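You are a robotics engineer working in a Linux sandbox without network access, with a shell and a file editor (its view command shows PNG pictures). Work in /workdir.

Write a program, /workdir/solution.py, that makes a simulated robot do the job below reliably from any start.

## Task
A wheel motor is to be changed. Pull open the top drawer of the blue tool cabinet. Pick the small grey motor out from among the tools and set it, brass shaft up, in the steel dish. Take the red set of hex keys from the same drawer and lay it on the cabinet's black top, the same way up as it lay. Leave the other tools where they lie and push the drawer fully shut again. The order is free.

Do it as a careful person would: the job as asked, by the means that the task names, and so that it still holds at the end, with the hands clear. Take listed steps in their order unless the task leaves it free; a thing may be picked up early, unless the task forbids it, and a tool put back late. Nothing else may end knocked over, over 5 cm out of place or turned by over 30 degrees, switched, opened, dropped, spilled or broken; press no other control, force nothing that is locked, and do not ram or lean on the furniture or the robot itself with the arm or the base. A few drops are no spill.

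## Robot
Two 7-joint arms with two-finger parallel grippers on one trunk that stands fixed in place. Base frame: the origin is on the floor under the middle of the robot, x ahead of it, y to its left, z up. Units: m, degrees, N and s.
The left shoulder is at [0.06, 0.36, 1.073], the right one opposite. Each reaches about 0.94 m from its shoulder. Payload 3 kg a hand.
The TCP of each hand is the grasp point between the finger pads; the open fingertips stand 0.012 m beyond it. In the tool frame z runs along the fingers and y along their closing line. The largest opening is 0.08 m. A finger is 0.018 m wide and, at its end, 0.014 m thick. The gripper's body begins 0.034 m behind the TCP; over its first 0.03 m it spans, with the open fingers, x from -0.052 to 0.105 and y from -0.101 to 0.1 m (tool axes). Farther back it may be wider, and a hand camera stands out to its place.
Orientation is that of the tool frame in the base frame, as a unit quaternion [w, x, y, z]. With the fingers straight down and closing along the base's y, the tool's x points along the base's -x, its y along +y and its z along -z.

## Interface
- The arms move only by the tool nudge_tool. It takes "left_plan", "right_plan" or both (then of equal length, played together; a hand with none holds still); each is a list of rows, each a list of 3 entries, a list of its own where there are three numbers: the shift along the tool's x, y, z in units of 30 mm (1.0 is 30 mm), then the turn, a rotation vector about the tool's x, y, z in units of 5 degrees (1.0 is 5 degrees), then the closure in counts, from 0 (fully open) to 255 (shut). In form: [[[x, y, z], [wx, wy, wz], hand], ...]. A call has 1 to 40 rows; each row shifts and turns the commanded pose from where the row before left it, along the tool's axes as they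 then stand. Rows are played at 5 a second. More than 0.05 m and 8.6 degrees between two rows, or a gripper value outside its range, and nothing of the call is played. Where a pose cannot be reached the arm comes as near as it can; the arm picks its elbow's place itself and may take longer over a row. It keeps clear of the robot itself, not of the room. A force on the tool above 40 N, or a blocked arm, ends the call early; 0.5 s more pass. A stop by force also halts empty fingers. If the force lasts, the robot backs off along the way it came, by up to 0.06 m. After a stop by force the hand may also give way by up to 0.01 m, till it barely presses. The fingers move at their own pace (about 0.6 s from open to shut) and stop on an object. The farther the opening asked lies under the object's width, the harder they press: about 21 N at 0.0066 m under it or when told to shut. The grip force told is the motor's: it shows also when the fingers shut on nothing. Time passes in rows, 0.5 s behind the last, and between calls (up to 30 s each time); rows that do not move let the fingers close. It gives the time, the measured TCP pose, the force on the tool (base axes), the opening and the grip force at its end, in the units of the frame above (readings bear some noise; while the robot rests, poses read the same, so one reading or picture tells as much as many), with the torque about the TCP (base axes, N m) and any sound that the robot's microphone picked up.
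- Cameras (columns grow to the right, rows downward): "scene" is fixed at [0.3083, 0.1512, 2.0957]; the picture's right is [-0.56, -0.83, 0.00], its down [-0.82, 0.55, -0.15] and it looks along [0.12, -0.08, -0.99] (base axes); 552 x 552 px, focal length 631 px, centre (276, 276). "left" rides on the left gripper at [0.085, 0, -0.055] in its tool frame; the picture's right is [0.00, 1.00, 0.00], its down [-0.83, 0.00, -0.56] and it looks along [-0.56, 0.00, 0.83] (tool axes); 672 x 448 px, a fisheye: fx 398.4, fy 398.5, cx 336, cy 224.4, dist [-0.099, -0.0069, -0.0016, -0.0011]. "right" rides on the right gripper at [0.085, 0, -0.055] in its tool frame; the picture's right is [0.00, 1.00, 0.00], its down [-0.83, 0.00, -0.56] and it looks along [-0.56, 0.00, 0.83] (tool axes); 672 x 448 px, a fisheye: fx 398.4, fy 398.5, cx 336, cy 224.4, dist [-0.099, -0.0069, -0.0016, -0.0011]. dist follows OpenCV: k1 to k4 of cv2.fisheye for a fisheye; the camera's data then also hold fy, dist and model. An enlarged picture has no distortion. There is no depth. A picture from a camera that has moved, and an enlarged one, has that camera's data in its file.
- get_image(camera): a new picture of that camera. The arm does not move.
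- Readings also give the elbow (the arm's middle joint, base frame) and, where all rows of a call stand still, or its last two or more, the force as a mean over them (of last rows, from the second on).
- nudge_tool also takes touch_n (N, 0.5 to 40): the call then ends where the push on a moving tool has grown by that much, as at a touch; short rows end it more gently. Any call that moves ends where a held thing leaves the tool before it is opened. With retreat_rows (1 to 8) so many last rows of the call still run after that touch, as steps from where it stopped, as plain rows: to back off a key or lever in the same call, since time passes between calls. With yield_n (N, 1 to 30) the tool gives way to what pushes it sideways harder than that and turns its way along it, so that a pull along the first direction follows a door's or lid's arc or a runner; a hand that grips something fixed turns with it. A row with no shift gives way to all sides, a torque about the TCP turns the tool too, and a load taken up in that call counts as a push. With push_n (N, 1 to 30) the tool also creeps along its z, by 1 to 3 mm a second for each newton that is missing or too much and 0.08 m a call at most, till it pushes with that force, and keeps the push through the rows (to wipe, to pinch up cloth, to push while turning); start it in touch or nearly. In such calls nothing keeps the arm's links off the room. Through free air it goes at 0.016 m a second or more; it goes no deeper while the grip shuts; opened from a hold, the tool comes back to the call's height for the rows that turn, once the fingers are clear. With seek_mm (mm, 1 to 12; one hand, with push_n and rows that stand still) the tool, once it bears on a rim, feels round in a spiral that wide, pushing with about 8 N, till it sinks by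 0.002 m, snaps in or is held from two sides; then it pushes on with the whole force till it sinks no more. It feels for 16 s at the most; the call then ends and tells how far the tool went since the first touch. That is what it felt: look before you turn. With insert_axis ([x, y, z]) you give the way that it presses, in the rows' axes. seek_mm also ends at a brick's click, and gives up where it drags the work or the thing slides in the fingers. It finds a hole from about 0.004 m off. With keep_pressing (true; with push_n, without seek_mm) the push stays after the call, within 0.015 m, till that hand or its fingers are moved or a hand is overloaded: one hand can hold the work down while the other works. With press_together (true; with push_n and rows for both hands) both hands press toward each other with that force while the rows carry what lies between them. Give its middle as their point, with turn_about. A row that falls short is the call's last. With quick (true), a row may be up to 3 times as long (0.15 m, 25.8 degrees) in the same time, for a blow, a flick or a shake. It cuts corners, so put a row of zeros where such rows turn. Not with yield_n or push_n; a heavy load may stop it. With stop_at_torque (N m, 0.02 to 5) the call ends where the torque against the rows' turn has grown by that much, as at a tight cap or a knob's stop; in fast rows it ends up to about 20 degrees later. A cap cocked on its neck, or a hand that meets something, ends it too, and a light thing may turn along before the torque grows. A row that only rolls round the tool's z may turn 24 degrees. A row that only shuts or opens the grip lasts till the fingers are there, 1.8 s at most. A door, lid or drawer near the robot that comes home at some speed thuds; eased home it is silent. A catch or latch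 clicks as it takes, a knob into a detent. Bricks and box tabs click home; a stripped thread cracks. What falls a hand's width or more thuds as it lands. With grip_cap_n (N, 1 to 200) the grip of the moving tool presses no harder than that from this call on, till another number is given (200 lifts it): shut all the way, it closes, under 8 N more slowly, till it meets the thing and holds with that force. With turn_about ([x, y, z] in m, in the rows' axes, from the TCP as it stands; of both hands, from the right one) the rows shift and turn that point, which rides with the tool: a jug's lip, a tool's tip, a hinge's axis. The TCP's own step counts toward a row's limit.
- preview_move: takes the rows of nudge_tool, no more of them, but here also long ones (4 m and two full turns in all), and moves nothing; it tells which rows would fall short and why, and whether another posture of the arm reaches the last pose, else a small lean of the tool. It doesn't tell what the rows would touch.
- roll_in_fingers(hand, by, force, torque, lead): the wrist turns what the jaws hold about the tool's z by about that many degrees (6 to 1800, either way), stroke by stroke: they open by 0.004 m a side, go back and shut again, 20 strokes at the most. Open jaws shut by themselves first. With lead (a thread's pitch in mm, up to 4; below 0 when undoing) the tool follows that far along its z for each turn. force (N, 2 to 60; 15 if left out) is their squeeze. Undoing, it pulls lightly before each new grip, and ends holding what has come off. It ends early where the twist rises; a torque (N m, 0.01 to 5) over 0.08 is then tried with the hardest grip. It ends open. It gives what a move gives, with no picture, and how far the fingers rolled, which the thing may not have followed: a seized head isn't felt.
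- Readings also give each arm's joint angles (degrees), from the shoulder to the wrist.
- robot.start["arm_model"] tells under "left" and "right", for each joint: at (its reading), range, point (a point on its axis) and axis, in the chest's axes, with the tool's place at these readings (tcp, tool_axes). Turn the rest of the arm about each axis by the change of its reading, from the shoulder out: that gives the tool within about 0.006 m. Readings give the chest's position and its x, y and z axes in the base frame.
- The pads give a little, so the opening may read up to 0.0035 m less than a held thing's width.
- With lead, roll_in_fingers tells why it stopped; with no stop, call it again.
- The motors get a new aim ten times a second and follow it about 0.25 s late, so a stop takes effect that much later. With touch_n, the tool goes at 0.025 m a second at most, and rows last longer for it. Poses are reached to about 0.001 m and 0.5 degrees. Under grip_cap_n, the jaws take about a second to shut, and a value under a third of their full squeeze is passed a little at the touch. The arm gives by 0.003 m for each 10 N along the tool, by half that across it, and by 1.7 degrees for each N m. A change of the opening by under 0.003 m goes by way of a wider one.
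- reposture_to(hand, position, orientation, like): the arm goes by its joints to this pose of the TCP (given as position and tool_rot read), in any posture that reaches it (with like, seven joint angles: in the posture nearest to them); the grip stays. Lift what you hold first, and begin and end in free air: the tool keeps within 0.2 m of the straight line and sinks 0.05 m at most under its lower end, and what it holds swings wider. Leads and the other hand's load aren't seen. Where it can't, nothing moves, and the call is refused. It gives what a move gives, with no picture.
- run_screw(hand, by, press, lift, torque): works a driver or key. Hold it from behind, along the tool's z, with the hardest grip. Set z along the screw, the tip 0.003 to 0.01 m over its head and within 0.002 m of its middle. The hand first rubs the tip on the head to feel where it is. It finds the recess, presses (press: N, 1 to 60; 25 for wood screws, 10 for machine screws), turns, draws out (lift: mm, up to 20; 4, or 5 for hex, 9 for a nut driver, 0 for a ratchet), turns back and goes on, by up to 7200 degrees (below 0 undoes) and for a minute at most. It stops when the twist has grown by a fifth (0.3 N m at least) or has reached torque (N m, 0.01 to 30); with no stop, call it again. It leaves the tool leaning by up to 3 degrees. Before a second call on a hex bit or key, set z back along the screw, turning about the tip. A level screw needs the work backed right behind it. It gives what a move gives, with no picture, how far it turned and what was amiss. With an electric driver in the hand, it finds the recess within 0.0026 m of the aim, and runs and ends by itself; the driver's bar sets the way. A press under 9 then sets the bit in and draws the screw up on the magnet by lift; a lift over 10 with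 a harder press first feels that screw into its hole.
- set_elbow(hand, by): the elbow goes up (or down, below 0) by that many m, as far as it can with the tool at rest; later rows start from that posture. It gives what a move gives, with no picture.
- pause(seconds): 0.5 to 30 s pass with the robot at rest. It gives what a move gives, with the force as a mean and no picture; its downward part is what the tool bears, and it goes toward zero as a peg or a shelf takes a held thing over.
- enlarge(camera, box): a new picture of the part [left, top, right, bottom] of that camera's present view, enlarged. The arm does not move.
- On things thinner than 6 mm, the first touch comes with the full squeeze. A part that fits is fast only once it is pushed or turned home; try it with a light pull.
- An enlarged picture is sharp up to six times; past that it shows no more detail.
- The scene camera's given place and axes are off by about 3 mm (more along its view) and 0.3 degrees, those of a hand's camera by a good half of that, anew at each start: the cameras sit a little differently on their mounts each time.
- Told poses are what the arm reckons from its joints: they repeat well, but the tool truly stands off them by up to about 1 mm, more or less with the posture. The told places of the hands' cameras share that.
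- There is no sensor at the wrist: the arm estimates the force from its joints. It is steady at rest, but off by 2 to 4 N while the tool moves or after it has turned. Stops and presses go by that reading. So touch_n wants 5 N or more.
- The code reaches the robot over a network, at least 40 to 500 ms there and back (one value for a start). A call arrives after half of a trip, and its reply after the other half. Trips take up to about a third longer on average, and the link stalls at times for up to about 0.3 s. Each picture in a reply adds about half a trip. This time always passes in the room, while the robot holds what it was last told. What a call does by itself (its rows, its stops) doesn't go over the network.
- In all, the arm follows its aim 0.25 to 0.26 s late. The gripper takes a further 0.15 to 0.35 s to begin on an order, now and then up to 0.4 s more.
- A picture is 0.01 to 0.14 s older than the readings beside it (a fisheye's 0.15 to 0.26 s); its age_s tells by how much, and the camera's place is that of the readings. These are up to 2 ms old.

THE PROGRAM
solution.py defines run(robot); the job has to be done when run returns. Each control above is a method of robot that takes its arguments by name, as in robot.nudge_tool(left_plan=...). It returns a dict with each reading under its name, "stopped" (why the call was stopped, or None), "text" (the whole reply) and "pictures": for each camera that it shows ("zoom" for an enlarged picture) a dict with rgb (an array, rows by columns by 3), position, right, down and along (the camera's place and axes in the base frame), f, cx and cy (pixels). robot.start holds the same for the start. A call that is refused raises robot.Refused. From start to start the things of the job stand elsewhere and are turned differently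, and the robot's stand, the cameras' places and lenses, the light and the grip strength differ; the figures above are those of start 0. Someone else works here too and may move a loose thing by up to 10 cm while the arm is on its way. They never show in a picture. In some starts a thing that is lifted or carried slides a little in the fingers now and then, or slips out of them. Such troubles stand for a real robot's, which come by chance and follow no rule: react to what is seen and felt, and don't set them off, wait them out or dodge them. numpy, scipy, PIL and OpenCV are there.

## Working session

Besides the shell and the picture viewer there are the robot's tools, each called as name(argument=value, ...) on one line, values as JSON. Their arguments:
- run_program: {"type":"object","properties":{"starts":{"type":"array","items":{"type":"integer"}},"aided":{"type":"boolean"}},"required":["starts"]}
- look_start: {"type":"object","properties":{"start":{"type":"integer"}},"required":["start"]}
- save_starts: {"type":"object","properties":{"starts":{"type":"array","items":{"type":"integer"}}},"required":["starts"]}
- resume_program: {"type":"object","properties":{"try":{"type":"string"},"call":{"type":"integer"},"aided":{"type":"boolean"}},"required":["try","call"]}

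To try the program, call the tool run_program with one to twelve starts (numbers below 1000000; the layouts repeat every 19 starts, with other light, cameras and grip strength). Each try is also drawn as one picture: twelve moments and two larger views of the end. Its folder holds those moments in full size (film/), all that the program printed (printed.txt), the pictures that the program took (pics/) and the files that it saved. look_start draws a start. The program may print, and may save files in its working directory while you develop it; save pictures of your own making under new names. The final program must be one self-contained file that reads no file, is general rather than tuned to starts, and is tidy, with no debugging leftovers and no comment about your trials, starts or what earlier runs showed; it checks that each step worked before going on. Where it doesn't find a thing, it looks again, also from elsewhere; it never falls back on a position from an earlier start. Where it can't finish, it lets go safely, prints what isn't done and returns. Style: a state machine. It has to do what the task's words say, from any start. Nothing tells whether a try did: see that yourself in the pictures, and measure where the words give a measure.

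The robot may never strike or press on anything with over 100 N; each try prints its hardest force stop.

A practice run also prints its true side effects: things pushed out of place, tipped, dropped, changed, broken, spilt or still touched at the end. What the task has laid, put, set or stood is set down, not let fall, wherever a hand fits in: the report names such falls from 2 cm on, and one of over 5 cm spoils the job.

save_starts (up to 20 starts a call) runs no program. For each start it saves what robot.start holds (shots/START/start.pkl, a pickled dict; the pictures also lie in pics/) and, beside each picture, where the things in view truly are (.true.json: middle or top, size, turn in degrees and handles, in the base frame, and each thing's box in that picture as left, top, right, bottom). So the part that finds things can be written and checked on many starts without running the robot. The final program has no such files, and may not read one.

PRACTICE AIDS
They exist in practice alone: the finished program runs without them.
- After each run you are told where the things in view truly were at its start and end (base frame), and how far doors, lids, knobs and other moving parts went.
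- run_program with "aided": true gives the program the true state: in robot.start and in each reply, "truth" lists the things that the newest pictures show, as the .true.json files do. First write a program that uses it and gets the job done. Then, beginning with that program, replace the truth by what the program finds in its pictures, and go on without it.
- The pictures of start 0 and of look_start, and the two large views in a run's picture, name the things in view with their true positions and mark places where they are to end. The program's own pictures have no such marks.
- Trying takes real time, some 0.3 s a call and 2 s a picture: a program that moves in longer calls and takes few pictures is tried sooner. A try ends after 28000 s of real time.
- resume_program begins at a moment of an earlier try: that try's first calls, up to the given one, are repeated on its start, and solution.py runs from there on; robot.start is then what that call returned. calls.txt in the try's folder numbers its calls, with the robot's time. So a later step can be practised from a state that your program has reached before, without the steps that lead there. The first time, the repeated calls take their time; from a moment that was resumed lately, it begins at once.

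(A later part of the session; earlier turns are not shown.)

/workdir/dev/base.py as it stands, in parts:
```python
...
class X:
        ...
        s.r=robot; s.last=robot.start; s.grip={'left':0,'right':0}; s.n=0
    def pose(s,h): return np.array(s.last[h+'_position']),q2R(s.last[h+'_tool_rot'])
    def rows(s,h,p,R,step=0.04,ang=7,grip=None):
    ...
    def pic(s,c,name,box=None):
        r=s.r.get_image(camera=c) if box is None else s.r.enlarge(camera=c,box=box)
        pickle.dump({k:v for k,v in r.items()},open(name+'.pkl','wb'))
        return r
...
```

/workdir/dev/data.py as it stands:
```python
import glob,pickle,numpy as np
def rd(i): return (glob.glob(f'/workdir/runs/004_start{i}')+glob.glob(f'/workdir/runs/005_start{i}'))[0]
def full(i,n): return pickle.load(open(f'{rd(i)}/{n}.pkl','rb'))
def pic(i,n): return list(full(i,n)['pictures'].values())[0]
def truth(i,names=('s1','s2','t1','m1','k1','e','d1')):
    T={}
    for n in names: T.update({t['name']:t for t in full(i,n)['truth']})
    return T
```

```bash
cd /workdir; mkdir -p src; cat > src/a_head.py <<'E'
"""Fetch the spare wheel motor and the hex key set from the tool cabinet.

The job is a state machine (class Job, at the end of the file). Things are found
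by fitting painted shape models to the hand cameras' pictures; grasps and
set-downs are chosen against a height map of what stands around them.

Lengths are in metres and angles in degrees. Poses are 4 x 4 matrices in the base frame.
"""
from dataclasses import dataclass
from itertools import product

import cv2
import numpy as np
from scipy.optimize import least_squares
from scipy.spatial.transform import Rotation

# The cabinet's own frame has its origin on the floor under the middle of the shut
# handle's front face; u runs into the cabinet and v to the left.
MAT_U, MAT_V, MAT_Z = (0.044, 0.480), 0.328, 0.960      # the black top
CASE_U, CASE_V, RIM_Z = (0.032, 0.492), 0.340, 0.968    # the blue rim round it
PANEL_U, PANEL_Z = (0.034, 0.053), 0.931                # the drawer's blue front
LIP_Z, LIP_HEIGHT, LIP_V = 0.9165, 0.025, 0.290         # the handle's turned-down lip
TRAY_U, TRAY_V, TRAY_Z = 0.056, 0.300, 0.852            # inside of the drawer
WALL_Z = 0.911                                          # top of the drawer's walls
PULL = 0.362                                            # a little short of the runners' end
DISH_RADIUS, DISH_FLOOR_Z, DISH_RIM_Z = 0.059, 0.971, 0.994

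FULL_OPENING = 0.080
FINGERTIP = 0.012
UP = np.array([0.0, 0.0, 1.0])
FINGERS_DOWN = np.diag([-1.0, 1.0, -1.0])


class Trouble(Exception):
    """A step cannot be carried out."""


# ---------------------------------------------------------------- geometry

def turn(axis, degrees):
    return Rotation.from_euler(axis, degrees, degrees=True).as_matrix()


def turn_by(vector):
    return Rotation.from_rotvec(vector, degrees=True).as_matrix()


def unit(vector):
    return np.asarray(vector, float) / np.linalg.norm(vector)


def swing(start, end):
    """Rotation vector of the shortest turn from one direction to another."""
    axis = np.cross(start, end)
    size = np.linalg.norm(axis)
    angle = np.degrees(np.arctan2(size, np.dot(start, end)))
    return angle * (axis / size if size > 1e-9 else np.array([1.0, 0.0, 0.0]))


def pose(position, rotation=np.eye(3)):
    """One pose, or a stack of them."""
    position, rotation = np.asarray(position, float), np.asarray(rotation, float)
    out = np.zeros(np.broadcast_shapes(position.shape[:-1], rotation.shape[:-2]) + (4, 4))
    out[..., :3, :3], out[..., :3, 3], out[..., 3, 3] = rotation, position, 1.0
    return out


def carry(frame, points):
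    """Points given in a frame (or in each of a stack of frames), in that frame's parent."""
    return np.asarray(points, float) @ np.swapaxes(frame[..., :3, :3], -1, -2) + (
        frame[..., None, :3, 3] if frame.ndim > 2 else frame[:3, 3])


def shifted(frame, offset):
    return pose(frame[..., :3, 3] + offset, frame[..., :3, :3])


def at_height(frame, z):
    out = frame.copy()
    out[..., 2, 3] = z
    return out


def gap(first, second):
    """Distance and angle between poses."""
    cosine = ((first[..., :3, :3] * second[..., :3, :3]).sum((-1, -2)) - 1) / 2
    return (np.linalg.norm(first[..., :3, 3] - second[..., :3, 3], axis=-1),
            np.degrees(np.arccos(np.clip(cosine, -1, 1))))


def near(first, second, distance, angle):
    apart, turned = gap(first, second)
    return (apart <= distance) & (turned <= angle)


def tilt(frame):
    return np.degrees(np.arccos(np.clip(frame[2, 2], -1, 1)))


def box(xs, ys, zs):
    return np.array(list(product(xs, ys, zs)), float)


def skin(xs, ys, zs, step):
    """Points spread over the faces of a box."""
    grid = box(*(np.linspace(a, b, int(np.ceil((b - a) / step)) + 1) for a, b in (xs, ys, zs)))
    return grid[((grid == grid.min(0)) | (grid == grid.max(0))).any(1)]


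def drum(radius, zs, x=0.0, y=0.0, sides=14):
    angles = np.linspace(0, 2 * np.pi, sides, endpoint=False)
    return np.array([(x + radius * np.cos(a), y + radius * np.sin(a), z) for a in angles for z in zs])


def ramp(value, low, high):
    return np.clip((value - low) / (high - low), 0.0, 1.0)


E
cat > src/b_shapes.py <<'E'
# ---------------------------------------------------------------- shapes

@dataclass(eq=False)
class Shape:
    """A thing as painted convex pieces, stacked along one of its axes."""
    name: str
    pieces: list            # (paint, corners); the first paint is the one searched for
    stack_axis: int
    rests: list             # its own direction that points up, for each way it can lie
    grips: tuple = ()       # (its axis to close the fingers along, width, point to hold)
    grip_play: float = 0.0  # how far beside that point it may be held
    round: bool = False

    def __post_init__(self):
        self.corners = np.vstack([corners for _, corners in self.pieces])
        self.radius = np.linalg.norm(self.corners, axis=1).max()
        self.outline = skin(*zip(self.corners.min(0), self.corners.max(0)), 0.013)

    def resting(self, rest, x, y, yaw, support):
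        """Its pose when it lies that way up on a level surface."""
        up = unit(rest)
        return pose([x, y, support - (self.corners @ up).min()], turn("z", yaw) @ turn_by(swing(up, UP)))


MOTOR = Shape(
    "motor",
    [("green", np.vstack([box((-0.0228, 0.0228), (-0.023, 0.023), (0.005, 0.007)),
                          box((-0.021, 0.021), (-0.025, 0.025), (0.005, 0.007))])),
     ("dark", drum(0.022, (-0.013, 0.005), y=0.003)),
     ("white", box((-0.009, 0.009), (-0.023, -0.0165), (0.007, 0.013))),
     ("dark", drum(0.008, (0.007, 0.012), y=0.003)),
     ("yellow", drum(0.004, (0.012, 0.024), y=0.003, sides=8))],
    stack_axis=2,
    rests=[(0, 0, 1), (1, 0, 0.05), (-1, 0, 0.05), (0, -1, 0), (0, 1, 0.33),
           (0.67, 0, -0.74), (-0.67, 0, -0.74), (0, -0.69, -0.73), (0, 0.45, -0.89)],
    grips=((0, 0.0455, (0, 0.003, 0)), (1, 0.050, (0, 0, 0))),
    grip_play=0.006)

KEYS = Shape(
    "hex key set",
    [("red", box((-0.0525, 0.0525), (0.0125, 0.018), (-0.014, 0.014))),
     ("red", box((-0.0525, 0.0525), (-0.018, -0.0125), (-0.014, 0.014))),
     ("red", box((-0.026, 0.026), (-0.0125, 0.0125), (-0.014, -0.005))),
     ("green", box((-0.048, 0.009), (0.006, 0.0105), (0.005, 0.010))),
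     ("white", box((-0.048, 0.017), (0.001, 0.006), (0.005, 0.010))),
     ("blue", box((-0.048, 0.025), (-0.0047, 0.001), (0.005, 0.010))),
     ("yellow", box((-0.048, 0.034), (-0.0125, -0.0047), (0.004, 0.011)))],
    stack_axis=1,
    rests=[(0, 0, 1), (0, 1, 0), (0, -1, 0), (0, 0, -1), (1, 0, 0), (-1, 0, 0)],
    grips=((1, 0.036, (0, 0, 0)), (2, 0.028, (0, 0, 0))),
    grip_play=0.022)

TAPE = Shape(
    "tape measure",
    [("blue", drum(0.0255, (0.0145, 0.018), x=-0.002)[:, [0, 2, 1]]),
     ("blue", drum(0.0255, (-0.018, -0.0145), x=-0.002)[:, [0, 2, 1]]),
     ("dark", box((-0.012, 0.010), (0.018, 0.020), (-0.022, 0.022))),
     ("dark", box((-0.020, 0.016), (-0.0185, -0.018), (-0.012, 0.012))),
     ("dark", np.vstack([drum(0.0335, (-0.0145, 0.0145), x=-0.002)[:, [0, 2, 1]],
                         box((-0.035, 0.035), (-0.0145, 0.0145), (-0.0335,))])),
     ("blue", np.array([(x, y, z) for y in (-0.0075, 0.0075)
                        for x, z in ((0.012, 0.031), (0.016, 0.035), (0.029, 0.022), (0.026, 0.019))]))],
    stack_axis=1,
    rests=[(0, 0, 1)])

DISH = Shape(
    "dish",
    [("steel", drum(DISH_RADIUS, (0.0,), sides=36)), ("dark", drum(0.05, (MAT_Z - DISH_RIM_Z,)))],
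    stack_axis=2, rests=[(0, 0, 1)], round=True)

# The gripper in the tool frame, without its fingers.
HAND = np.vstack([
    skin((-0.020, 0.020), (-0.102, 0.102), (-0.064, -0.034), 0.0105),   # body, lower part
    skin((-0.024, 0.024), (-0.102, 0.102), (-0.105, -0.080), 0.026),    # body, upper part
    skin((-0.053, -0.030), (-0.017, 0.017), (-0.081, -0.045), 0.012),   # housing on its back
    skin((0.076, 0.109), (-0.013, 0.013), (-0.083, -0.049), 0.012),     # camera
    box((0.035, 0.055), (-0.006, 0.006), (-0.072,)),                    # camera bracket
    box((-0.07, -0.04), (-0.08, -0.05), (-0.10,)),                      # grip on the wrist
    drum(0.047, (-0.11, -0.15))])


def finger_boxes(opening):
    """Tip and root of each finger, as x, y and z ranges in the tool frame."""
    for side in (-1, 1):
        for half, inner, outer, zs in ((0.009, 0.0, 0.0155, (-0.007, FINGERTIP)),
                                       (0.010, 0.006, 0.021, (-0.016, -0.008)),
                                       (0.011, 0.012, 0.027, (-0.034, -0.018))):
            yield (-half, half), sorted(side * (opening / 2 + y) for y in (inner, outer)), zs


def finger_points(opening):
    return np.vstack([skin(*ranges, 0.011) for ranges in finger_boxes(opening)])


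E
cat > src/c_vision.py <<'E'
# ---------------------------------------------------------------- pictures

PAINTS = ("dark", "green", "red", "yellow", "blue", "white", "steel")


class View:
    """One picture with its camera. `blind` lists convex bodies that block part of it."""

    def __init__(self, picture, blind=()):
        self.camera = picture
        self.origin = np.array(picture["position"], float)
        self.axes = Rotation.from_matrix(
            np.column_stack([picture[key] for key in ("right", "down", "along")])).as_matrix()
        self.rgb = cv2.GaussianBlur(np.asarray(picture["rgb"], np.float32), (0, 0), 0.7)
        self.open = np.full(self.rgb.shape[:2], 255, np.uint8)
        if picture.get("model") == "fisheye":
            rows, columns = np.indices(self.open.shape)
            self.open[np.hypot(columns - picture["cx"], rows - picture["cy"]) > 0.88 * picture["f"]] = 0
        blocked = np.zeros_like(self.open)
        for body in blind:
            cv2.fillConvexPoly(blocked, cv2.convexHull(self.project(body).astype(np.int32)), 255)
        self.open[cv2.dilate(blocked, np.ones((25, 25), np.uint8)) > 0] = 0
        grey = self.rgb.mean(2)[self.open > 0]
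        dull = grey[(grey > 18) & (grey < 85)]
        self.black = float(np.median(dull)) if dull.size else 40.0

    def project(self, points):
        camera = self.camera
        x, y, z = np.moveaxis((points - self.origin) @ self.axes, -1, 0)
        if camera.get("model") == "fisheye":
            off = np.maximum(np.hypot(x, y), 1e-9)
            angle = np.minimum(np.arctan2(off, z), 1.3)
            scale = angle * np.polyval([*camera["dist"][::-1], 1.0], angle ** 2) / off
        else:
            scale = 1 / np.maximum(z, 1e-3)
        return np.stack([camera["cx"] + camera["f"] * x * scale,
                         camera["cy"] + camera.get("fy", camera["f"]) * y * scale], -1)

    def sample(self, grid):
        """Colours seen at a two-dimensional grid of points, and which of them are in sight."""
        pixels = self.project(grid).astype(np.float32)
        return (cv2.remap(self.rgb, pixels, None, cv2.INTER_LINEAR),
                cv2.remap(self.open, pixels, None, cv2.INTER_NEAREST) > 0)

    def paints(self, grid):
        """How much each point looks like each paint (0 to 1), and which points are in sight."""
        rgb, seen = self.sample(grid)
        r, g, b = np.moveaxis(np.log(rgb + 8), -1, 0)
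        light = rgb.mean(-1) / self.black
        lit = ramp(rgb.max(-1), 14, 24)
        found = {
            "green": ramp(g - (r + b) / 2, 0.10, 0.22) * ramp(g - r, -0.10, 0.0) * lit,
            "red": ramp(r + b - 2 * g, 0.15, 0.35) * ramp(r - g, 0.35, 0.60) * lit,
            "yellow": ramp(g - b, 0.40, 0.60) * ramp(r - g, 0.0, 0.12) * ramp(light, 0.9, 1.4),
            "blue": ramp(b - r, 0.03, 0.25) * ramp(b - g, -0.03, 0.08) * lit,
            "white": ramp(light, 2.2, 3.2) * ramp(r - b, 0.8, 0.55),
            "steel": ramp(light, 1.6, 2.2) * ramp(b - r, 0.45, 0.25),
        }
        return {paint: share * seen for paint, share in found.items()}, seen


class Patch:
    """The part of a view round one place, ready to be compared with a shape."""
    SIZE = 150

    def __init__(self, view, centre, half_width, relief=None):
        self.origin = view.origin
        along = unit(centre - view.origin)
        right = unit(np.cross(view.axes[:, 1], along))
        self.axes = np.column_stack([right, np.cross(along, right), along])
        ticks = np.linspace(-half_width, half_width, self.SIZE)
        grid = centre + ticks[None, :, None] * self.axes[:, 0] + ticks[:, None, None] * self.axes[:, 1]
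        self.cell = ticks[1] - ticks[0]
        self.focal = np.linalg.norm(centre - view.origin) / self.cell
        found, seen = view.paints(grid)
        if relief is not None:
            seen &= ~relief.hides(view.origin, grid, centre[2] + 0.025)
        votes = {paint: 1.6 * share - 0.6 for paint, share in found.items()}
        votes["green"] = np.maximum(votes["green"], 0.8 * found["white"] - 0.6)  # glare on the board
        self.votes = np.stack([votes.get(paint, 0.0) * seen for paint in PAINTS], -1).astype(np.float32).ravel()
        self.seen = seen.ravel()

    def compare(self, shape, frame):
        """Summed votes for the shape in this pose, and the painted area in sight (both m^2)."""
        eye = (self.origin - frame[:3, 3]) @ frame[:3, :3]
        local = (carry(frame, shape.corners) - self.origin) @ self.axes
        pixels = local[:, :2] / np.maximum(local[:, 2:], 0.01) * self.focal + (self.SIZE - 1) / 2
        pixels = np.round(pixels * 16).astype(np.int32)
        drawing = np.zeros((self.SIZE, self.SIZE), np.uint8)
        for paint, span in shape.far_to_near(eye):
            cv2.fillConvexPoly(drawing, cv2.convexHull(pixels[span]), PAINTS.index(paint), shift=4)
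        painted = np.flatnonzero(drawing.ravel() > 0)
        votes = self.votes[painted * len(PAINTS) + drawing.ravel()[painted]].sum()
        return np.array([votes, np.count_nonzero(self.seen[painted])]) * self.cell ** 2


@dataclass
class Sighting:
    pose: np.ndarray
    score: float    # m^2 of agreeing picture
    quality: float  # that score as a share of the best possible one


def judge(shape, patches, frame):
    score, area = sum(patch.compare(shape, frame) for patch in patches)
    return Sighting(frame, score, score / max(area, 1.5e-4))


def settle(shape, patches, frame, shifts, turns, steps=(4, 2, 1, 0.5)):
    """Climb to the pose that fits best, shifting and turning along the given axes only."""
    per_mm = np.degrees(0.001 / shape.radius)
    moves = [(0.001 * np.asarray(axis), np.zeros(3)) for axis in shifts]
    moves += [(np.zeros(3), per_mm * np.asarray(axis)) for axis in turns]
    best = judge(shape, patches, frame)
    for step in steps:
        trials = [(size * shift, turn_by(size * spin)) for shift, spin in moves for size in (step, -step)]
        for _ in range(12):
            before = best
            for shift, spin in trials:
                trial = judge(shape, patches, pose(best.pose[:3, 3] + shift, spin @ best.pose[:3, :3]))
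                if trial.score > best.score:
                    best = trial
            if best is before:
                break
    return best


def settle_level(shape, patches, frame, steps=(4, 2, 1, 0.5)):
    return settle(shape, patches, frame, np.eye(3)[:2], [] if shape.round else [UP], steps)


def patches_round(shape, views, centre, relief):
    return [Patch(view, np.array(centre), shape.radius + 0.028, relief) for view in views]


def fit_lying(shape, patches, spot, support, rest):
    """The best pose near a spot for the shape lying one way up."""
    yaws = [0] if shape.round else range(0, 360, 20)
    rough = [judge(shape, patches, shape.resting(rest, *spot[:2], yaw, support)) for yaw in yaws]
    rough.sort(key=lambda sighting: -sighting.score)
    finer = [settle_level(shape, patches, sighting.pose, (6, 3)) for sighting in rough[:6]]
    return settle_level(shape, patches, max(finer, key=lambda sighting: sighting.score).pose, (2, 1, 0.5))


def peaks(image, count, spacing):
    """Row, column and value of the highest peaks of an image."""
    image = image.astype(np.float32)
    for _ in range(count):
        _, value, _, (column, row) = cv2.minMaxLoc(image)
        yield row, column, value
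        cv2.circle(image, (column, row), int(spacing), -1.0, -1)


def find(shape, views, area, relief=None, spots=3):
    """Search a level area for the shape; None if nothing there looks like it."""
    grid = area.grid(shape.resting(shape.rests[0], 0, 0, 0, area.z)[2, 3], cell=0.003)
    width = int(1.5 * shape.radius / 0.003) | 1
    disc = cv2.getStructuringElement(cv2.MORPH_ELLIPSE, (width, width)).astype(np.float32)
    heat = np.max([cv2.filter2D(view.paints(grid)[0][shape.pieces[0][0]], -1, disc / disc.sum(),
                                borderType=cv2.BORDER_CONSTANT) for view in views], 0)
    heat = cv2.GaussianBlur(heat, (0, 0), width / 6)
    places = [(grid[row, column], patches_round(shape, views, grid[row, column], relief))
              for row, column, value in peaks(heat, spots, width) if value > 0.015]
    best = None
    for rests in (shape.rests[:1], shape.rests[1:]):
        for (spot, patches), rest in product(places, rests):
            sighting = fit_lying(shape, patches, spot, area.support(spot), rest)
            if best is None or sighting.score * abs(sighting.quality) > best.score * abs(best.quality):
                best = sighting
        if best is not None and best.quality > SURE:
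            break
    return best if best is not None and best.quality > PLAUSIBLE else None


E
python3 - <<'E'
s=open('/workdir/src/b_shapes.py').read()
s=s.replace('''        self.outline = skin(*zip(self.corners.min(0), self.corners.max(0)), 0.013)
''','''        self.outline = skin(*zip(self.corners.min(0), self.corners.max(0)), 0.013)
        self.lows = np.array([corners.min(0) for _, corners in self.pieces])
        self.highs = np.array([corners.max(0) for _, corners in self.pieces])
        ends = np.cumsum([len(corners) for _, corners in self.pieces])
        self.spans = [(paint, slice(end - len(corners), end)) for (paint, corners), end in zip(self.pieces, ends)]

    def far_to_near(self, eye):
        """Paint and corner numbers of the pieces, in the order to draw them for an eye."""
        parted = self.highs[:, None] <= self.lows[None] + 1e-6
        level = (self.highs[:, None] + self.lows[None]) / 2
        side = parted * np.sign(eye - level)
        behind = (side - side.transpose(1, 0, 2))
        covered = (behind > 0).any(2) & ~(behind < 0).any(2)
        depth = np.zeros(len(self.pieces))
        for _ in self.pieces:
            depth = (covered * (depth + 1)).max(1)
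        return [self.spans[index] for index in np.argsort(-depth, kind="stable")]
''')
s=s.replace("    stack_axis: int\n","").replace("    stack_axis=2,\n","").replace("    stack_axis=1,\n","").replace("stack_axis=2, ","").replace('A thing as painted convex pieces, stacked along one of its axes.','A thing as painted convex pieces, in its own frame with z up.')
open('/workdir/src/b_shapes.py','w').write(s)
s=open('/workdir/src/c_vision.py').read()
s=s.replace('''"white", "steel")
''','''"white", "steel")
SURE, PLAUSIBLE = 0.55, 0.25  # qualities of a fit
''',1)
open('/workdir/src/c_vision.py','w').write(s)
E
cat > src/d_cabinet.py <<'E'
# ---------------------------------------------------------------- the cabinet

@dataclass
class Area:
    """A level rectangle in the cabinet's frame on which things lie."""
    cabinet: np.ndarray
    us: tuple
    half_width: float
    z: float
    dish: np.ndarray = None

    def grid(self, z, cell):
        us, vs = np.arange(*self.us, cell), np.arange(-self.half_width, self.half_width, cell)
        return carry(self.cabinet, np.stack(np.broadcast_arrays(us[:, None], vs[None], z), -1))

    def inset(self, points):
        """How far inside the edges points lie."""
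        u, v, _ = np.moveaxis(carry(np.linalg.inv(self.cabinet), points), -1, 0)
        return np.minimum(np.minimum(u - self.us[0], self.us[1] - u), self.half_width - abs(v))

    def support(self, point):
        in_dish = self.dish is not None and np.linalg.norm(point[:2] - self.dish[:2]) < DISH_RADIUS
        return DISH_FLOOR_Z if in_dish else self.z


def guess_cabinet(view):
    """A rough frame of the cabinet: the dark rectangle in a blue border."""
    cell, best = 0.005, (-np.inf, None)
    rows, columns = round((MAT_U[1] - MAT_U[0]) / cell), round(2 * MAT_V / cell)
    inside = np.pad(np.ones((rows, columns), np.float32), 3)
    for yaw in range(-24, 25, 3):
        area = Area(pose([0, 0, 0], turn("z", yaw)), (0.25, 1.45), 0.9, MAT_Z)
        grid = area.grid(RIM_Z, cell)
        rgb, seen = view.sample(grid)
        blue = view.paints(grid)[0]["blue"].astype(np.float32)
        dark = ((rgb.mean(-1) < 1.6 * view.black) * seen * (1 - blue)).astype(np.float32)
        score = (cv2.matchTemplate(dark, inside / inside.sum(), cv2.TM_CCORR)
                 + cv2.matchTemplate(blue, (1 - inside) / (1 - inside).sum(), cv2.TM_CCORR))
        row, column, value = next(peaks(score, 1, 1))
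        if value > best[0]:
            corner = grid[row + 3, column + 3] * [1, 1, 0]
            best = value, pose(corner + turn("z", yaw) @ [-MAT_U[0], MAT_V, 0], turn("z", yaw))
    return best[1]


def find_cabinet(view):
    """The cabinet's frame, from the edges between its black top and blue rim; None if unsure."""
    frame = guess_cabinet(view)
    across = np.arange(-0.016, 0.016, 0.0005)
    for _ in range(2):
        eye = carry(np.linalg.inv(frame), view.origin)
        marks = []
        for axis, level, outward in ((0, MAT_U[0], -1), (0, MAT_U[1], 1), (1, -MAT_V, -1), (1, MAT_V, 1)):
            low, high = MAT_U if axis else (-MAT_V, MAT_V)
            grid = np.zeros((50, len(across), 3))
            grid[..., axis] = level + outward * across
            grid[..., 1 - axis] = np.linspace(low + 0.02, high - 0.02, 50)[:, None]
            grid[..., 2] = RIM_Z if (eye[axis] - level) * outward > 0 else MAT_Z
            rgb, seen = view.sample(carry(frame, grid))
            blueness = rgb[..., 2] - rgb[..., 0]
            for line, values in zip(grid[seen.all(1)], blueness[seen.all(1)]):
                base = np.median(values[:10])
                if base < 4 and values.max() > max(base + 12, 6):
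                    marks.append((line[np.argmax(values > (base + values.max()) / 2)], axis, level))
        if len(marks) < 40:
            return None
        points, axes, levels = (np.array(column) for column in zip(*marks))
        weights = np.where(levels == MAT_U[1], 0.3, 1.0)

        def misfit(change):
            local = (points - [change[0], change[1], 0]) @ turn("z", change[2])
            return (local[np.arange(len(axes)), axes] - levels) * weights

        fit = least_squares(misfit, np.zeros(3), loss="soft_l1", f_scale=0.001, x_scale=[1, 1, 200])
        frame = frame @ pose([fit.x[0], fit.x[1], 0], turn("z", fit.x[2]))
    agree = abs(fit.fun) < 0.004
    return frame if (agree & (levels == MAT_U[0])).sum() >= 25 and (agree & (axes == 1)).sum() >= 15 else None


def drawer_travel(view, cabinet):
    """How far the top drawer stands out, from where its bright handle meets its blue front."""
    us = np.arange(-0.40, 0.07, 0.001)
    grid = carry(cabinet, np.stack(np.broadcast_arrays(
        us[:, None], np.linspace(-0.24, 0.24, 49)[None], PANEL_Z - 0.002), -1))
    rgb, seen = view.sample(grid)
    usable = seen.sum(1) >= 12
    red, _, blue = np.array([np.median(row[mask], 0) if ok else np.zeros(3)
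                             for row, mask, ok in zip(rgb, seen, usable)]).T
    for index in range(len(us) - 14, 22, -1):
        handle, panel = slice(index - 22, index - 3), slice(index + 3, index + 13)
        if (usable[index - 22:index + 13].all() and red[handle].min() > 2.2 * view.black
                and red[handle].mean() > 1.4 * red[panel].mean() and np.median((blue - red)[panel]) > 0
                and red[index] > (red[index - 4] + red[panel].mean()) / 2):
            return PANEL_U[0] - us[index] - 0.0005
    return None


class Relief:
    """What stands in and on the cabinet, as footprints by height."""
    CELL, CORNER, SHAPE = 0.0015, np.array([-0.54, -0.51]), (740, 680)

    def __init__(self, cabinet, travel):
        self.to_local = np.linalg.inv(cabinet)
        self.masks, self.distances = {}, {}
        blocks = [(TRAY_Z, (-travel, CASE_U[0]), (-CASE_V, CASE_V)),
                  (WALL_Z, (PANEL_U[0] - travel, TRAY_U - travel), (-TRAY_V, TRAY_V)),
                  (PANEL_Z, (-travel, PANEL_U[1] - travel), (-CASE_V, CASE_V)),
                  (MAT_Z, CASE_U, (-CASE_V, CASE_V)),
                  (RIM_Z, (CASE_U[0], MAT_U[0]), (-CASE_V, CASE_V))]
        for side in (-1, 1):
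            blocks += [(WALL_Z, (PANEL_U[0] - travel, CASE_U[0]), (side * TRAY_V, side * (TRAY_V + 0.02))),
                       (RIM_Z, CASE_U, (side * MAT_V, side * CASE_V))]
        for z, us, vs in blocks:
            self.add(z, carry(cabinet, box(us, vs, (z,))))

    def cells(self, points):
        return (carry(self.to_local, points)[..., :2] - self.CORNER) / self.CELL

    def index(self, points):
        cells = np.clip(np.round(self.cells(points)).astype(int), 0, np.array(self.SHAPE) - 1)
        return cells[..., 0] * self.SHAPE[1] + cells[..., 1]

    def add(self, z, points):
        """Add the convex footprint of some points, standing up to height z."""
        mask = self.masks.setdefault(round(z, 3), np.zeros(self.SHAPE, np.uint8))
        outline = cv2.convexHull(np.round(self.cells(points)[:, ::-1] * 16).astype(np.int32))
        cv2.fillConvexPoly(mask, outline, 1, shift=4)
        self.distances.pop(round(z, 3), None)

    def add_shape(self, shape, frame):
        points = carry(frame, shape.corners)
        top = points[:, 2].max()
        for drop, below in ((0.0, 0.009), (0.007, 0.018), (0.016, 1.0)):
            self.add(top - drop, points[points[:, 2] > top - below])

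    def hides(self, eye, points, above):
        """Which points are hidden from the eye by something higher than `above`."""
        hidden = np.zeros(points.shape[:-1], bool)
        for z, mask in self.masks.items():
            if above < z < eye[2]:
                share = (eye[2] - z) / np.maximum(eye[2] - points[..., 2:], 1e-3)
                hidden |= mask.ravel()[self.index(eye + (points - eye) * share)] > 0
        return hidden

    def clearance(self, points, above=0.0):
        """Least distance of each set of points from all that is higher than `above`."""
        index, heights = self.index(points), points[..., 2].astype(np.float32)
        least = np.full(points.shape[:-2], 0.1)
        for z, mask in self.masks.items():
            if z <= above or z < heights.min() - 0.05:
                continue
            if z not in self.distances:
                outside, inside = (cv2.distanceTransform(m, cv2.DIST_L2, 5) for m in (1 - mask, mask))
                self.distances[z] = (outside - inside).ravel() * np.float32(self.CELL)
            beside, over = self.distances[z][index], heights - np.float32(z)
            apart = np.where((beside > 0) & (over > 0), np.hypot(beside, over), np.maximum(beside, over))
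            least = np.minimum(least, apart.min(-1))
        return least


def mosaic(views, grid):
    """Paint masks over a grid, each point taken from the last view that has it in sight."""
    masks = {paint: np.zeros(grid.shape[:2], bool) for paint in PAINTS[1:]}
    for view in views:
        found, seen = view.paints(grid)
        for paint, mask in masks.items():
            mask[seen] = found[paint][seen] > 0.5
    return masks


def blobs(mask, grid, least_width, bridge=1):
    """The grid points of each blob that is so many cells wide, after bridging gaps."""
    mask = cv2.morphologyEx(mask.astype(np.uint8), cv2.MORPH_CLOSE, np.ones((bridge, bridge), np.uint8))
    mask = cv2.morphologyEx(mask, cv2.MORPH_OPEN, np.ones((least_width, least_width), np.uint8))
    count, labels = cv2.connectedComponents(mask)
    found = [grid[labels == label] for label in range(1, count)]
    return [points for points in found if len(points) >= 12]


E
cat > dev/build.sh <<'E'
#!/bin/bash
cd /workdir; cat src/*.py > dev/sol.py
if [ "$1" = dbg ]; then cat dev/sol.py dev/tail.py > solution.py; elif [ "$1" = clean ]; then cp dev/sol.py solution.py; fi
E
chmod +x dev/build.sh; dev/build.sh; cat > dev/t3.py <<'E'
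import sys,time;sys.path.insert(0,'dev')
from data import *;import sol;from sol import *
from base import q2R
np.set_printoptions(precision=1,suppress=True,linewidth=200)
C=np.array([[0,1,0],[-0.8275,0,-0.5615],[-0.5615,0,0.8275]]).T
def view(i,n):
    p=pic(i,n)
    if p.get('model')!='fisheye':return View(p)
    R=np.c_[p['right'],p['down'],p['along']]@C.T;T=pose(p['position']-R@[0.085,0,-0.055],R)
    return View(p,[carry(T,box(*r)) for r in finger_boxes(0.08)])
def err(s,t):
    if s is None:return 'NONE'
    yaw=np.degrees(np.arctan2(s.pose[1,0],s.pose[0,0]))
    return '%s %4.0f t%.0f q%.2f'%((s.pose[:2,3]-t['centre'][:2])*1000,(yaw-t['yaw']+180)%360-180,tilt(s.pose),s.quality)
if __name__=='__main__':
  sol.PLAUSIBLE=-1
  for i in range(18):
    T=truth(i);c=T['tool cabinet top']['top'];t0=time.time()
    v=view(i,'s1');cab=find_cabinet(v);c2=find_cabinet(view(i,'e'))
    e=lambda cab:None if cab is None else np.r_[(cab[:2,3]-[c[0]-0.262,c[1]])*1000,np.degrees(cab[1,0])*10]
    d=view(i,'d1');tr=drawer_travel(d,cab);t0_=drawer_travel(v,cab)
    top=Area(cab,MAT_U,MAT_V,MAT_Z);tray=Area(cab,(TRAY_U-tr,CASE_U[0]),TRAY_V,TRAY_Z);rel=Relief(cab,tr)
    print(i,e(cab),e(c2),'tr %.1f'%((tr-T['top tool cabinet drawer']['now'])*1000),t0_ and round(t0_*1000,1),'dish',err(find(DISH,[v],top),T['weighing dish']),'blk',round(v.black),round(d.black))
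    for vs in ([d],[view(i,'m1'),view(i,'k1')]):
        print('     M',err(find(MOTOR,vs,tray,rel),T['spare wheel motor']),' K',err(find(KEYS,vs,tray,rel),T['hex key set']),' T',err(find(TAPE,vs,tray,rel),T['tape measure']),round(time.time()-t0,1))
E
python3 dev/t3.py
```

```text
0 [-3.3 -1.7 -1.4] [-6.8 -8.4 -1. ] tr -2.5 -1.5 dish [-1.1 -2.6]  173 t0 q0.85 blk 33 38
     M [ 0.5 -0.7]   -0 t0 q0.95  K [-1.2  0.3]    1 t0 q0.68  T [-1.1 -0.4]   -2 t0 q0.51 0.9
     M [ 1.  -0.7]   -0 t0 q0.84  K [ 1.2 -2.2]    0 t0 q0.74  T [ 0.9 -0.4]    0 t0 q0.44 1.6
1 [-2.5 -3.3  1.3] None tr -10.9 -1.5 dish [-1.  -1.8]  159 t0 q0.85 blk 33 43
     M [ 1.9 -4.8]   -0 t0 q0.70  K [-1.2 -1.7]    0 t0 q0.70  T [ 0.7 -1.4]    2 t0 q0.50 1.0
     M [ 0.8 -1.8]    0 t0 q0.67  K [ 3.3 -3.3]   -0 t0 q0.60  T [ 0.2 -5.3]   -5 t0 q0.38 1.6
2 [-5.8  1.4 -0.6] None tr -9.2 -1.5 dish [-3.3  0.8]  -13 t0 q0.95 blk 34 39
     M [-2.6  0.2]   -1 t0 q0.90  K [-2.  -0.9]    1 t0 q0.66  T [-2.4  1.6]    3 t0 q0.54 1.0
     M [-1.1  0.7]   -0 t0 q0.87  K [-1.5  0.6]    1 t0 q0.68  T [-2.4  0. ]    2 t0 q0.69 1.7
3 [-5.5 -4.8  0.8] [-2.5  0.2 -2. ] tr -2.5 -0.5 dish [-2.4 -1.5]  -18 t0 q0.82 blk 34 41
     M [-1.6 -3.6]    0 t0 q0.63  K [-0.7 -4. ]   -1 t0 q0.77  T [-0.9 -1.8]    0 t0 q0.67 1.0
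     M [-1.1 -1.6]    0 t0 q0.92  K [-0.7 -2. ]   -1 t0 q0.69  T [  6.2 -14.8] -131 t0 q0.59 1.6
4 [-6.5 -2.8 -0.5] [-2.1  3.9 -0.3] tr -8.7 -1.5 dish [-4.5  0.1]  -54 t0 q0.94 blk 35 40
     M [-3.9 -0.6]   -2 t0 q0.58  K [-2.1 -2.6]   -0 t0 q0.70  T [-4.1 -0.7]    1 t0 q0.52 0.9
     M [-3.4  0.5]   -1 t0 q0.95  K [-2.6 -0.6]   -1 t0 q0.76  T [-2.1 -2.2]   -1 t0 q0.59 1.6
5 [-3.9 -3.5  2.2] [ 1.4 -0.7 -0.1] tr -1.1 -0.5 dish [-0.9  0.6]  -33 t0 q0.90 blk 32 42
     M [-1.3 -2.4]    1 t0 q0.93  K [ 1.4 -2.9]   -1 t0 q0.76  T [-0.7  1.2]    2 t0 q0.55 1.0
     M [ 0.2 -0.4]   -0 t0 q0.94  K [ 2.9 -1.4]   -1 t0 q0.76  T [1.9 0.7]   -1 t0 q0.64 1.6
6 [-3.  -0.  -0.4] [-9.3 -3.6  1.5] tr -8.9 -1.5 dish [253.2  52.6]  -94 t0 q1.00 blk 39 44
     M [0.  0.1]   -0 t0 q0.95  K [-1.1  0.5]    0 t0 q0.70  T [-1.5  2. ]    0 t0 q0.58 1.0
     M [1.  0.6]    0 t0 q0.91  K [ 0.4 -0.5]    1 t0 q0.71  T [1.5 2. ]    0 t0 q0.63 1.7
7 [-3.5 -0.7  0.8] None tr -18.2 -1.5 dish [-1.5 -1. ]  105 t0 q0.89 blk 39 41
     M [ 0.  -2.3]   -0 t0 q0.94  K [-0.8 -2.5]   -0 t0 q0.70  T [0.1 0.1]    1 t0 q0.54 0.9
     M [-0.5 -1.8]   -0 t0 q0.81  K [-2.3 -3. ]   -0 t0 q0.72  T [ 1.1 -0.9]    2 t0 q0.58 1.5
8 [-3.3 -2.1  2.9] None tr -2.6 -1.5 dish [259.1  67.3]  172 t0 q0.99 blk 37 46
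     M [-0.6 -1.5]   -0 t0 q0.96  K [ 0.3 -1.3]    1 t0 q0.72  T [-1.3  1.8]    2 t0 q0.54 0.9
     M [-0.8 -0.8]   -0 t0 q0.71  K [0.8 0.2]    0 t0 q0.77  T [0.7 1.4]   -1 t0 q0.46 1.6
9 [-4.1 -1.3 -1. ] None tr -3.6 -1.5 dish [-2.5 -1.5]   69 t0 q0.90 blk 40 43
     M [-1.  -0.6]   -0 t0 q0.95  K [ 0.7 -0.4]    0 t0 q0.71  T [-1.2  1.8]    2 t0 q0.49 0.9
     M [-1.  -0.1]   -1 t0 q0.92  K [0.2 0. ]   -1 t0 q0.63  T [-0.7 -1.2]   -1 t0 q0.57 1.6
10 [-4.5 -4.1 -0.3] [ 7.3 -3.5 -1.9] tr 1.3 -1.5 dish [-1.6 -1.2]   76 t0 q0.87 blk 39 43
     M [-4.1 -0.5]   -1 t0 q0.96  K [-2.6 -1. ]    1 t0 q0.74  T [-4.6  2. ]    4 t0 q0.59 0.9
     M [ 0.9 -0.5]   -2 t0 q0.72  K [ 0.9 -1. ]    0 t0 q0.71  T [-1.6 -0. ]    0 t0 q0.59 1.5
11 [-4.4 -5.8  2. ] [-5.5 -1.7 -0.9] tr -14.2 -1.5 dish [ 248.4 -148.1]  154 t0 q1.00 blk 43 54
     M [  62.4 -175.3]   -3 t90 q0.71  K [-3.2 -0.3]    1 t0 q0.76  T [-2.6  0.7]    1 t0 q0.61 1.5
     M [-2.2 -1.1]    0 t0 q0.88  K [-0.7 -2.8]   -0 t0 q0.74  T [-1.1 -1.8]   -6 t0 q0.44 2.2
12 [-4.1 -1.3 -1.4] None tr -0.9 -1.5 dish [-1.   0.4] -111 t0 q0.93 blk 30 37
     M [-2.7  1.3]    1 t0 q0.94  K [-3.3  1.1]   -0 t0 q0.72  T [-4.4  2.1]   -1 t0 q0.61 1.0
     M [-1.2 -0.3]    1 t0 q0.88  K [ 1.7 -2.9]   -1 t0 q0.72  T [-0.9  0.5]    0 t0 q0.77 1.6
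13 [-3.2 -0.2  0. ] None tr -3.7 -1.5 dish [-0.7 -0.2]   19 t0 q0.94 blk 45 52
     M [-0.1 -1.8]   -1 t0 q0.93  K [-1.1 -1.3]   -0 t0 q0.71  T [-1.6 -0.7]   -0 t0 q0.75 0.9
     M [ 1.4 -1.8]   -0 t0 q0.86  K [ 1.4 -1.8]   -0 t0 q0.64  T [ 0.9 -2.2]   -1 t0 q0.43 1.6
14 [-3.7 -0.1 -2.6] [-337.5   -1.2   -4.7] tr -3.5 -1.5 dish [-1.3 -0.3]   74 t0 q0.85 blk 38 48
     M [ 0.6 -0. ]   -1 t0 q0.96  K [-0.1 -0.2]   -1 t0 q0.70  T [-0.6  0.6]    0 t0 q0.68 0.9
     M [ 0.6 -0. ]   -0 t0 q0.86  K [ 0.9 -1.2]   -1 t0 q0.76  T [0.9 1. ]    1 t0 q0.55 1.6
15 [-4.9  0.  -0. ] None tr -10.9 -1.5 dish [-2.9 -0.5]  -71 t0 q0.88 blk 36 42
     M [-0.9 -0.4]   -1 t0 q0.92  K [-1.9  0.1]    1 t0 q0.67  T [-2.9  0.5]   -0 t0 q0.68 0.9
     M [-0.4 -0.4]    1 t0 q0.86  K [-0.9  0.6]   -0 t0 q0.65  T [-4.4  2. ]    6 t0 q0.32 1.5
16 [-7.   4.  -0.7] [-10.    4.6  -3.2] tr -4.5 -1.5 dish [230.1  51.5] -101 t0 q0.99 blk 37 42
     M [-2.5 -0.7]   -1 t0 q0.94  K [-3.7  0.2]   -0 t0 q0.75  T [-3.6  1.7]    1 t0 q0.63 0.9
     M [-1.  -0.2]    0 t0 q0.85  K [-1.7  0.2]    0 t0 q0.68  T [0.4 0.1]   -2 t0 q0.57 1.6
17 [-3.4 -8.6  2.6] None tr -1.9 -0.5 dish [-1.5  0.9]  -90 t0 q0.89 blk 36 43
     M [-0.1 -1.5]    1 t0 q0.96  K [-0.5 -2.8]   -0 t0 q0.73  T [-1.9 -0.5]    2 t0 q0.90 0.9
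     M [-0.1  0.5]    1 t0 q0.75  K [ 2.  -1.8]    0 t0 q0.78  T [1.7 1. ]    1 t0 q0.82 1.6
```

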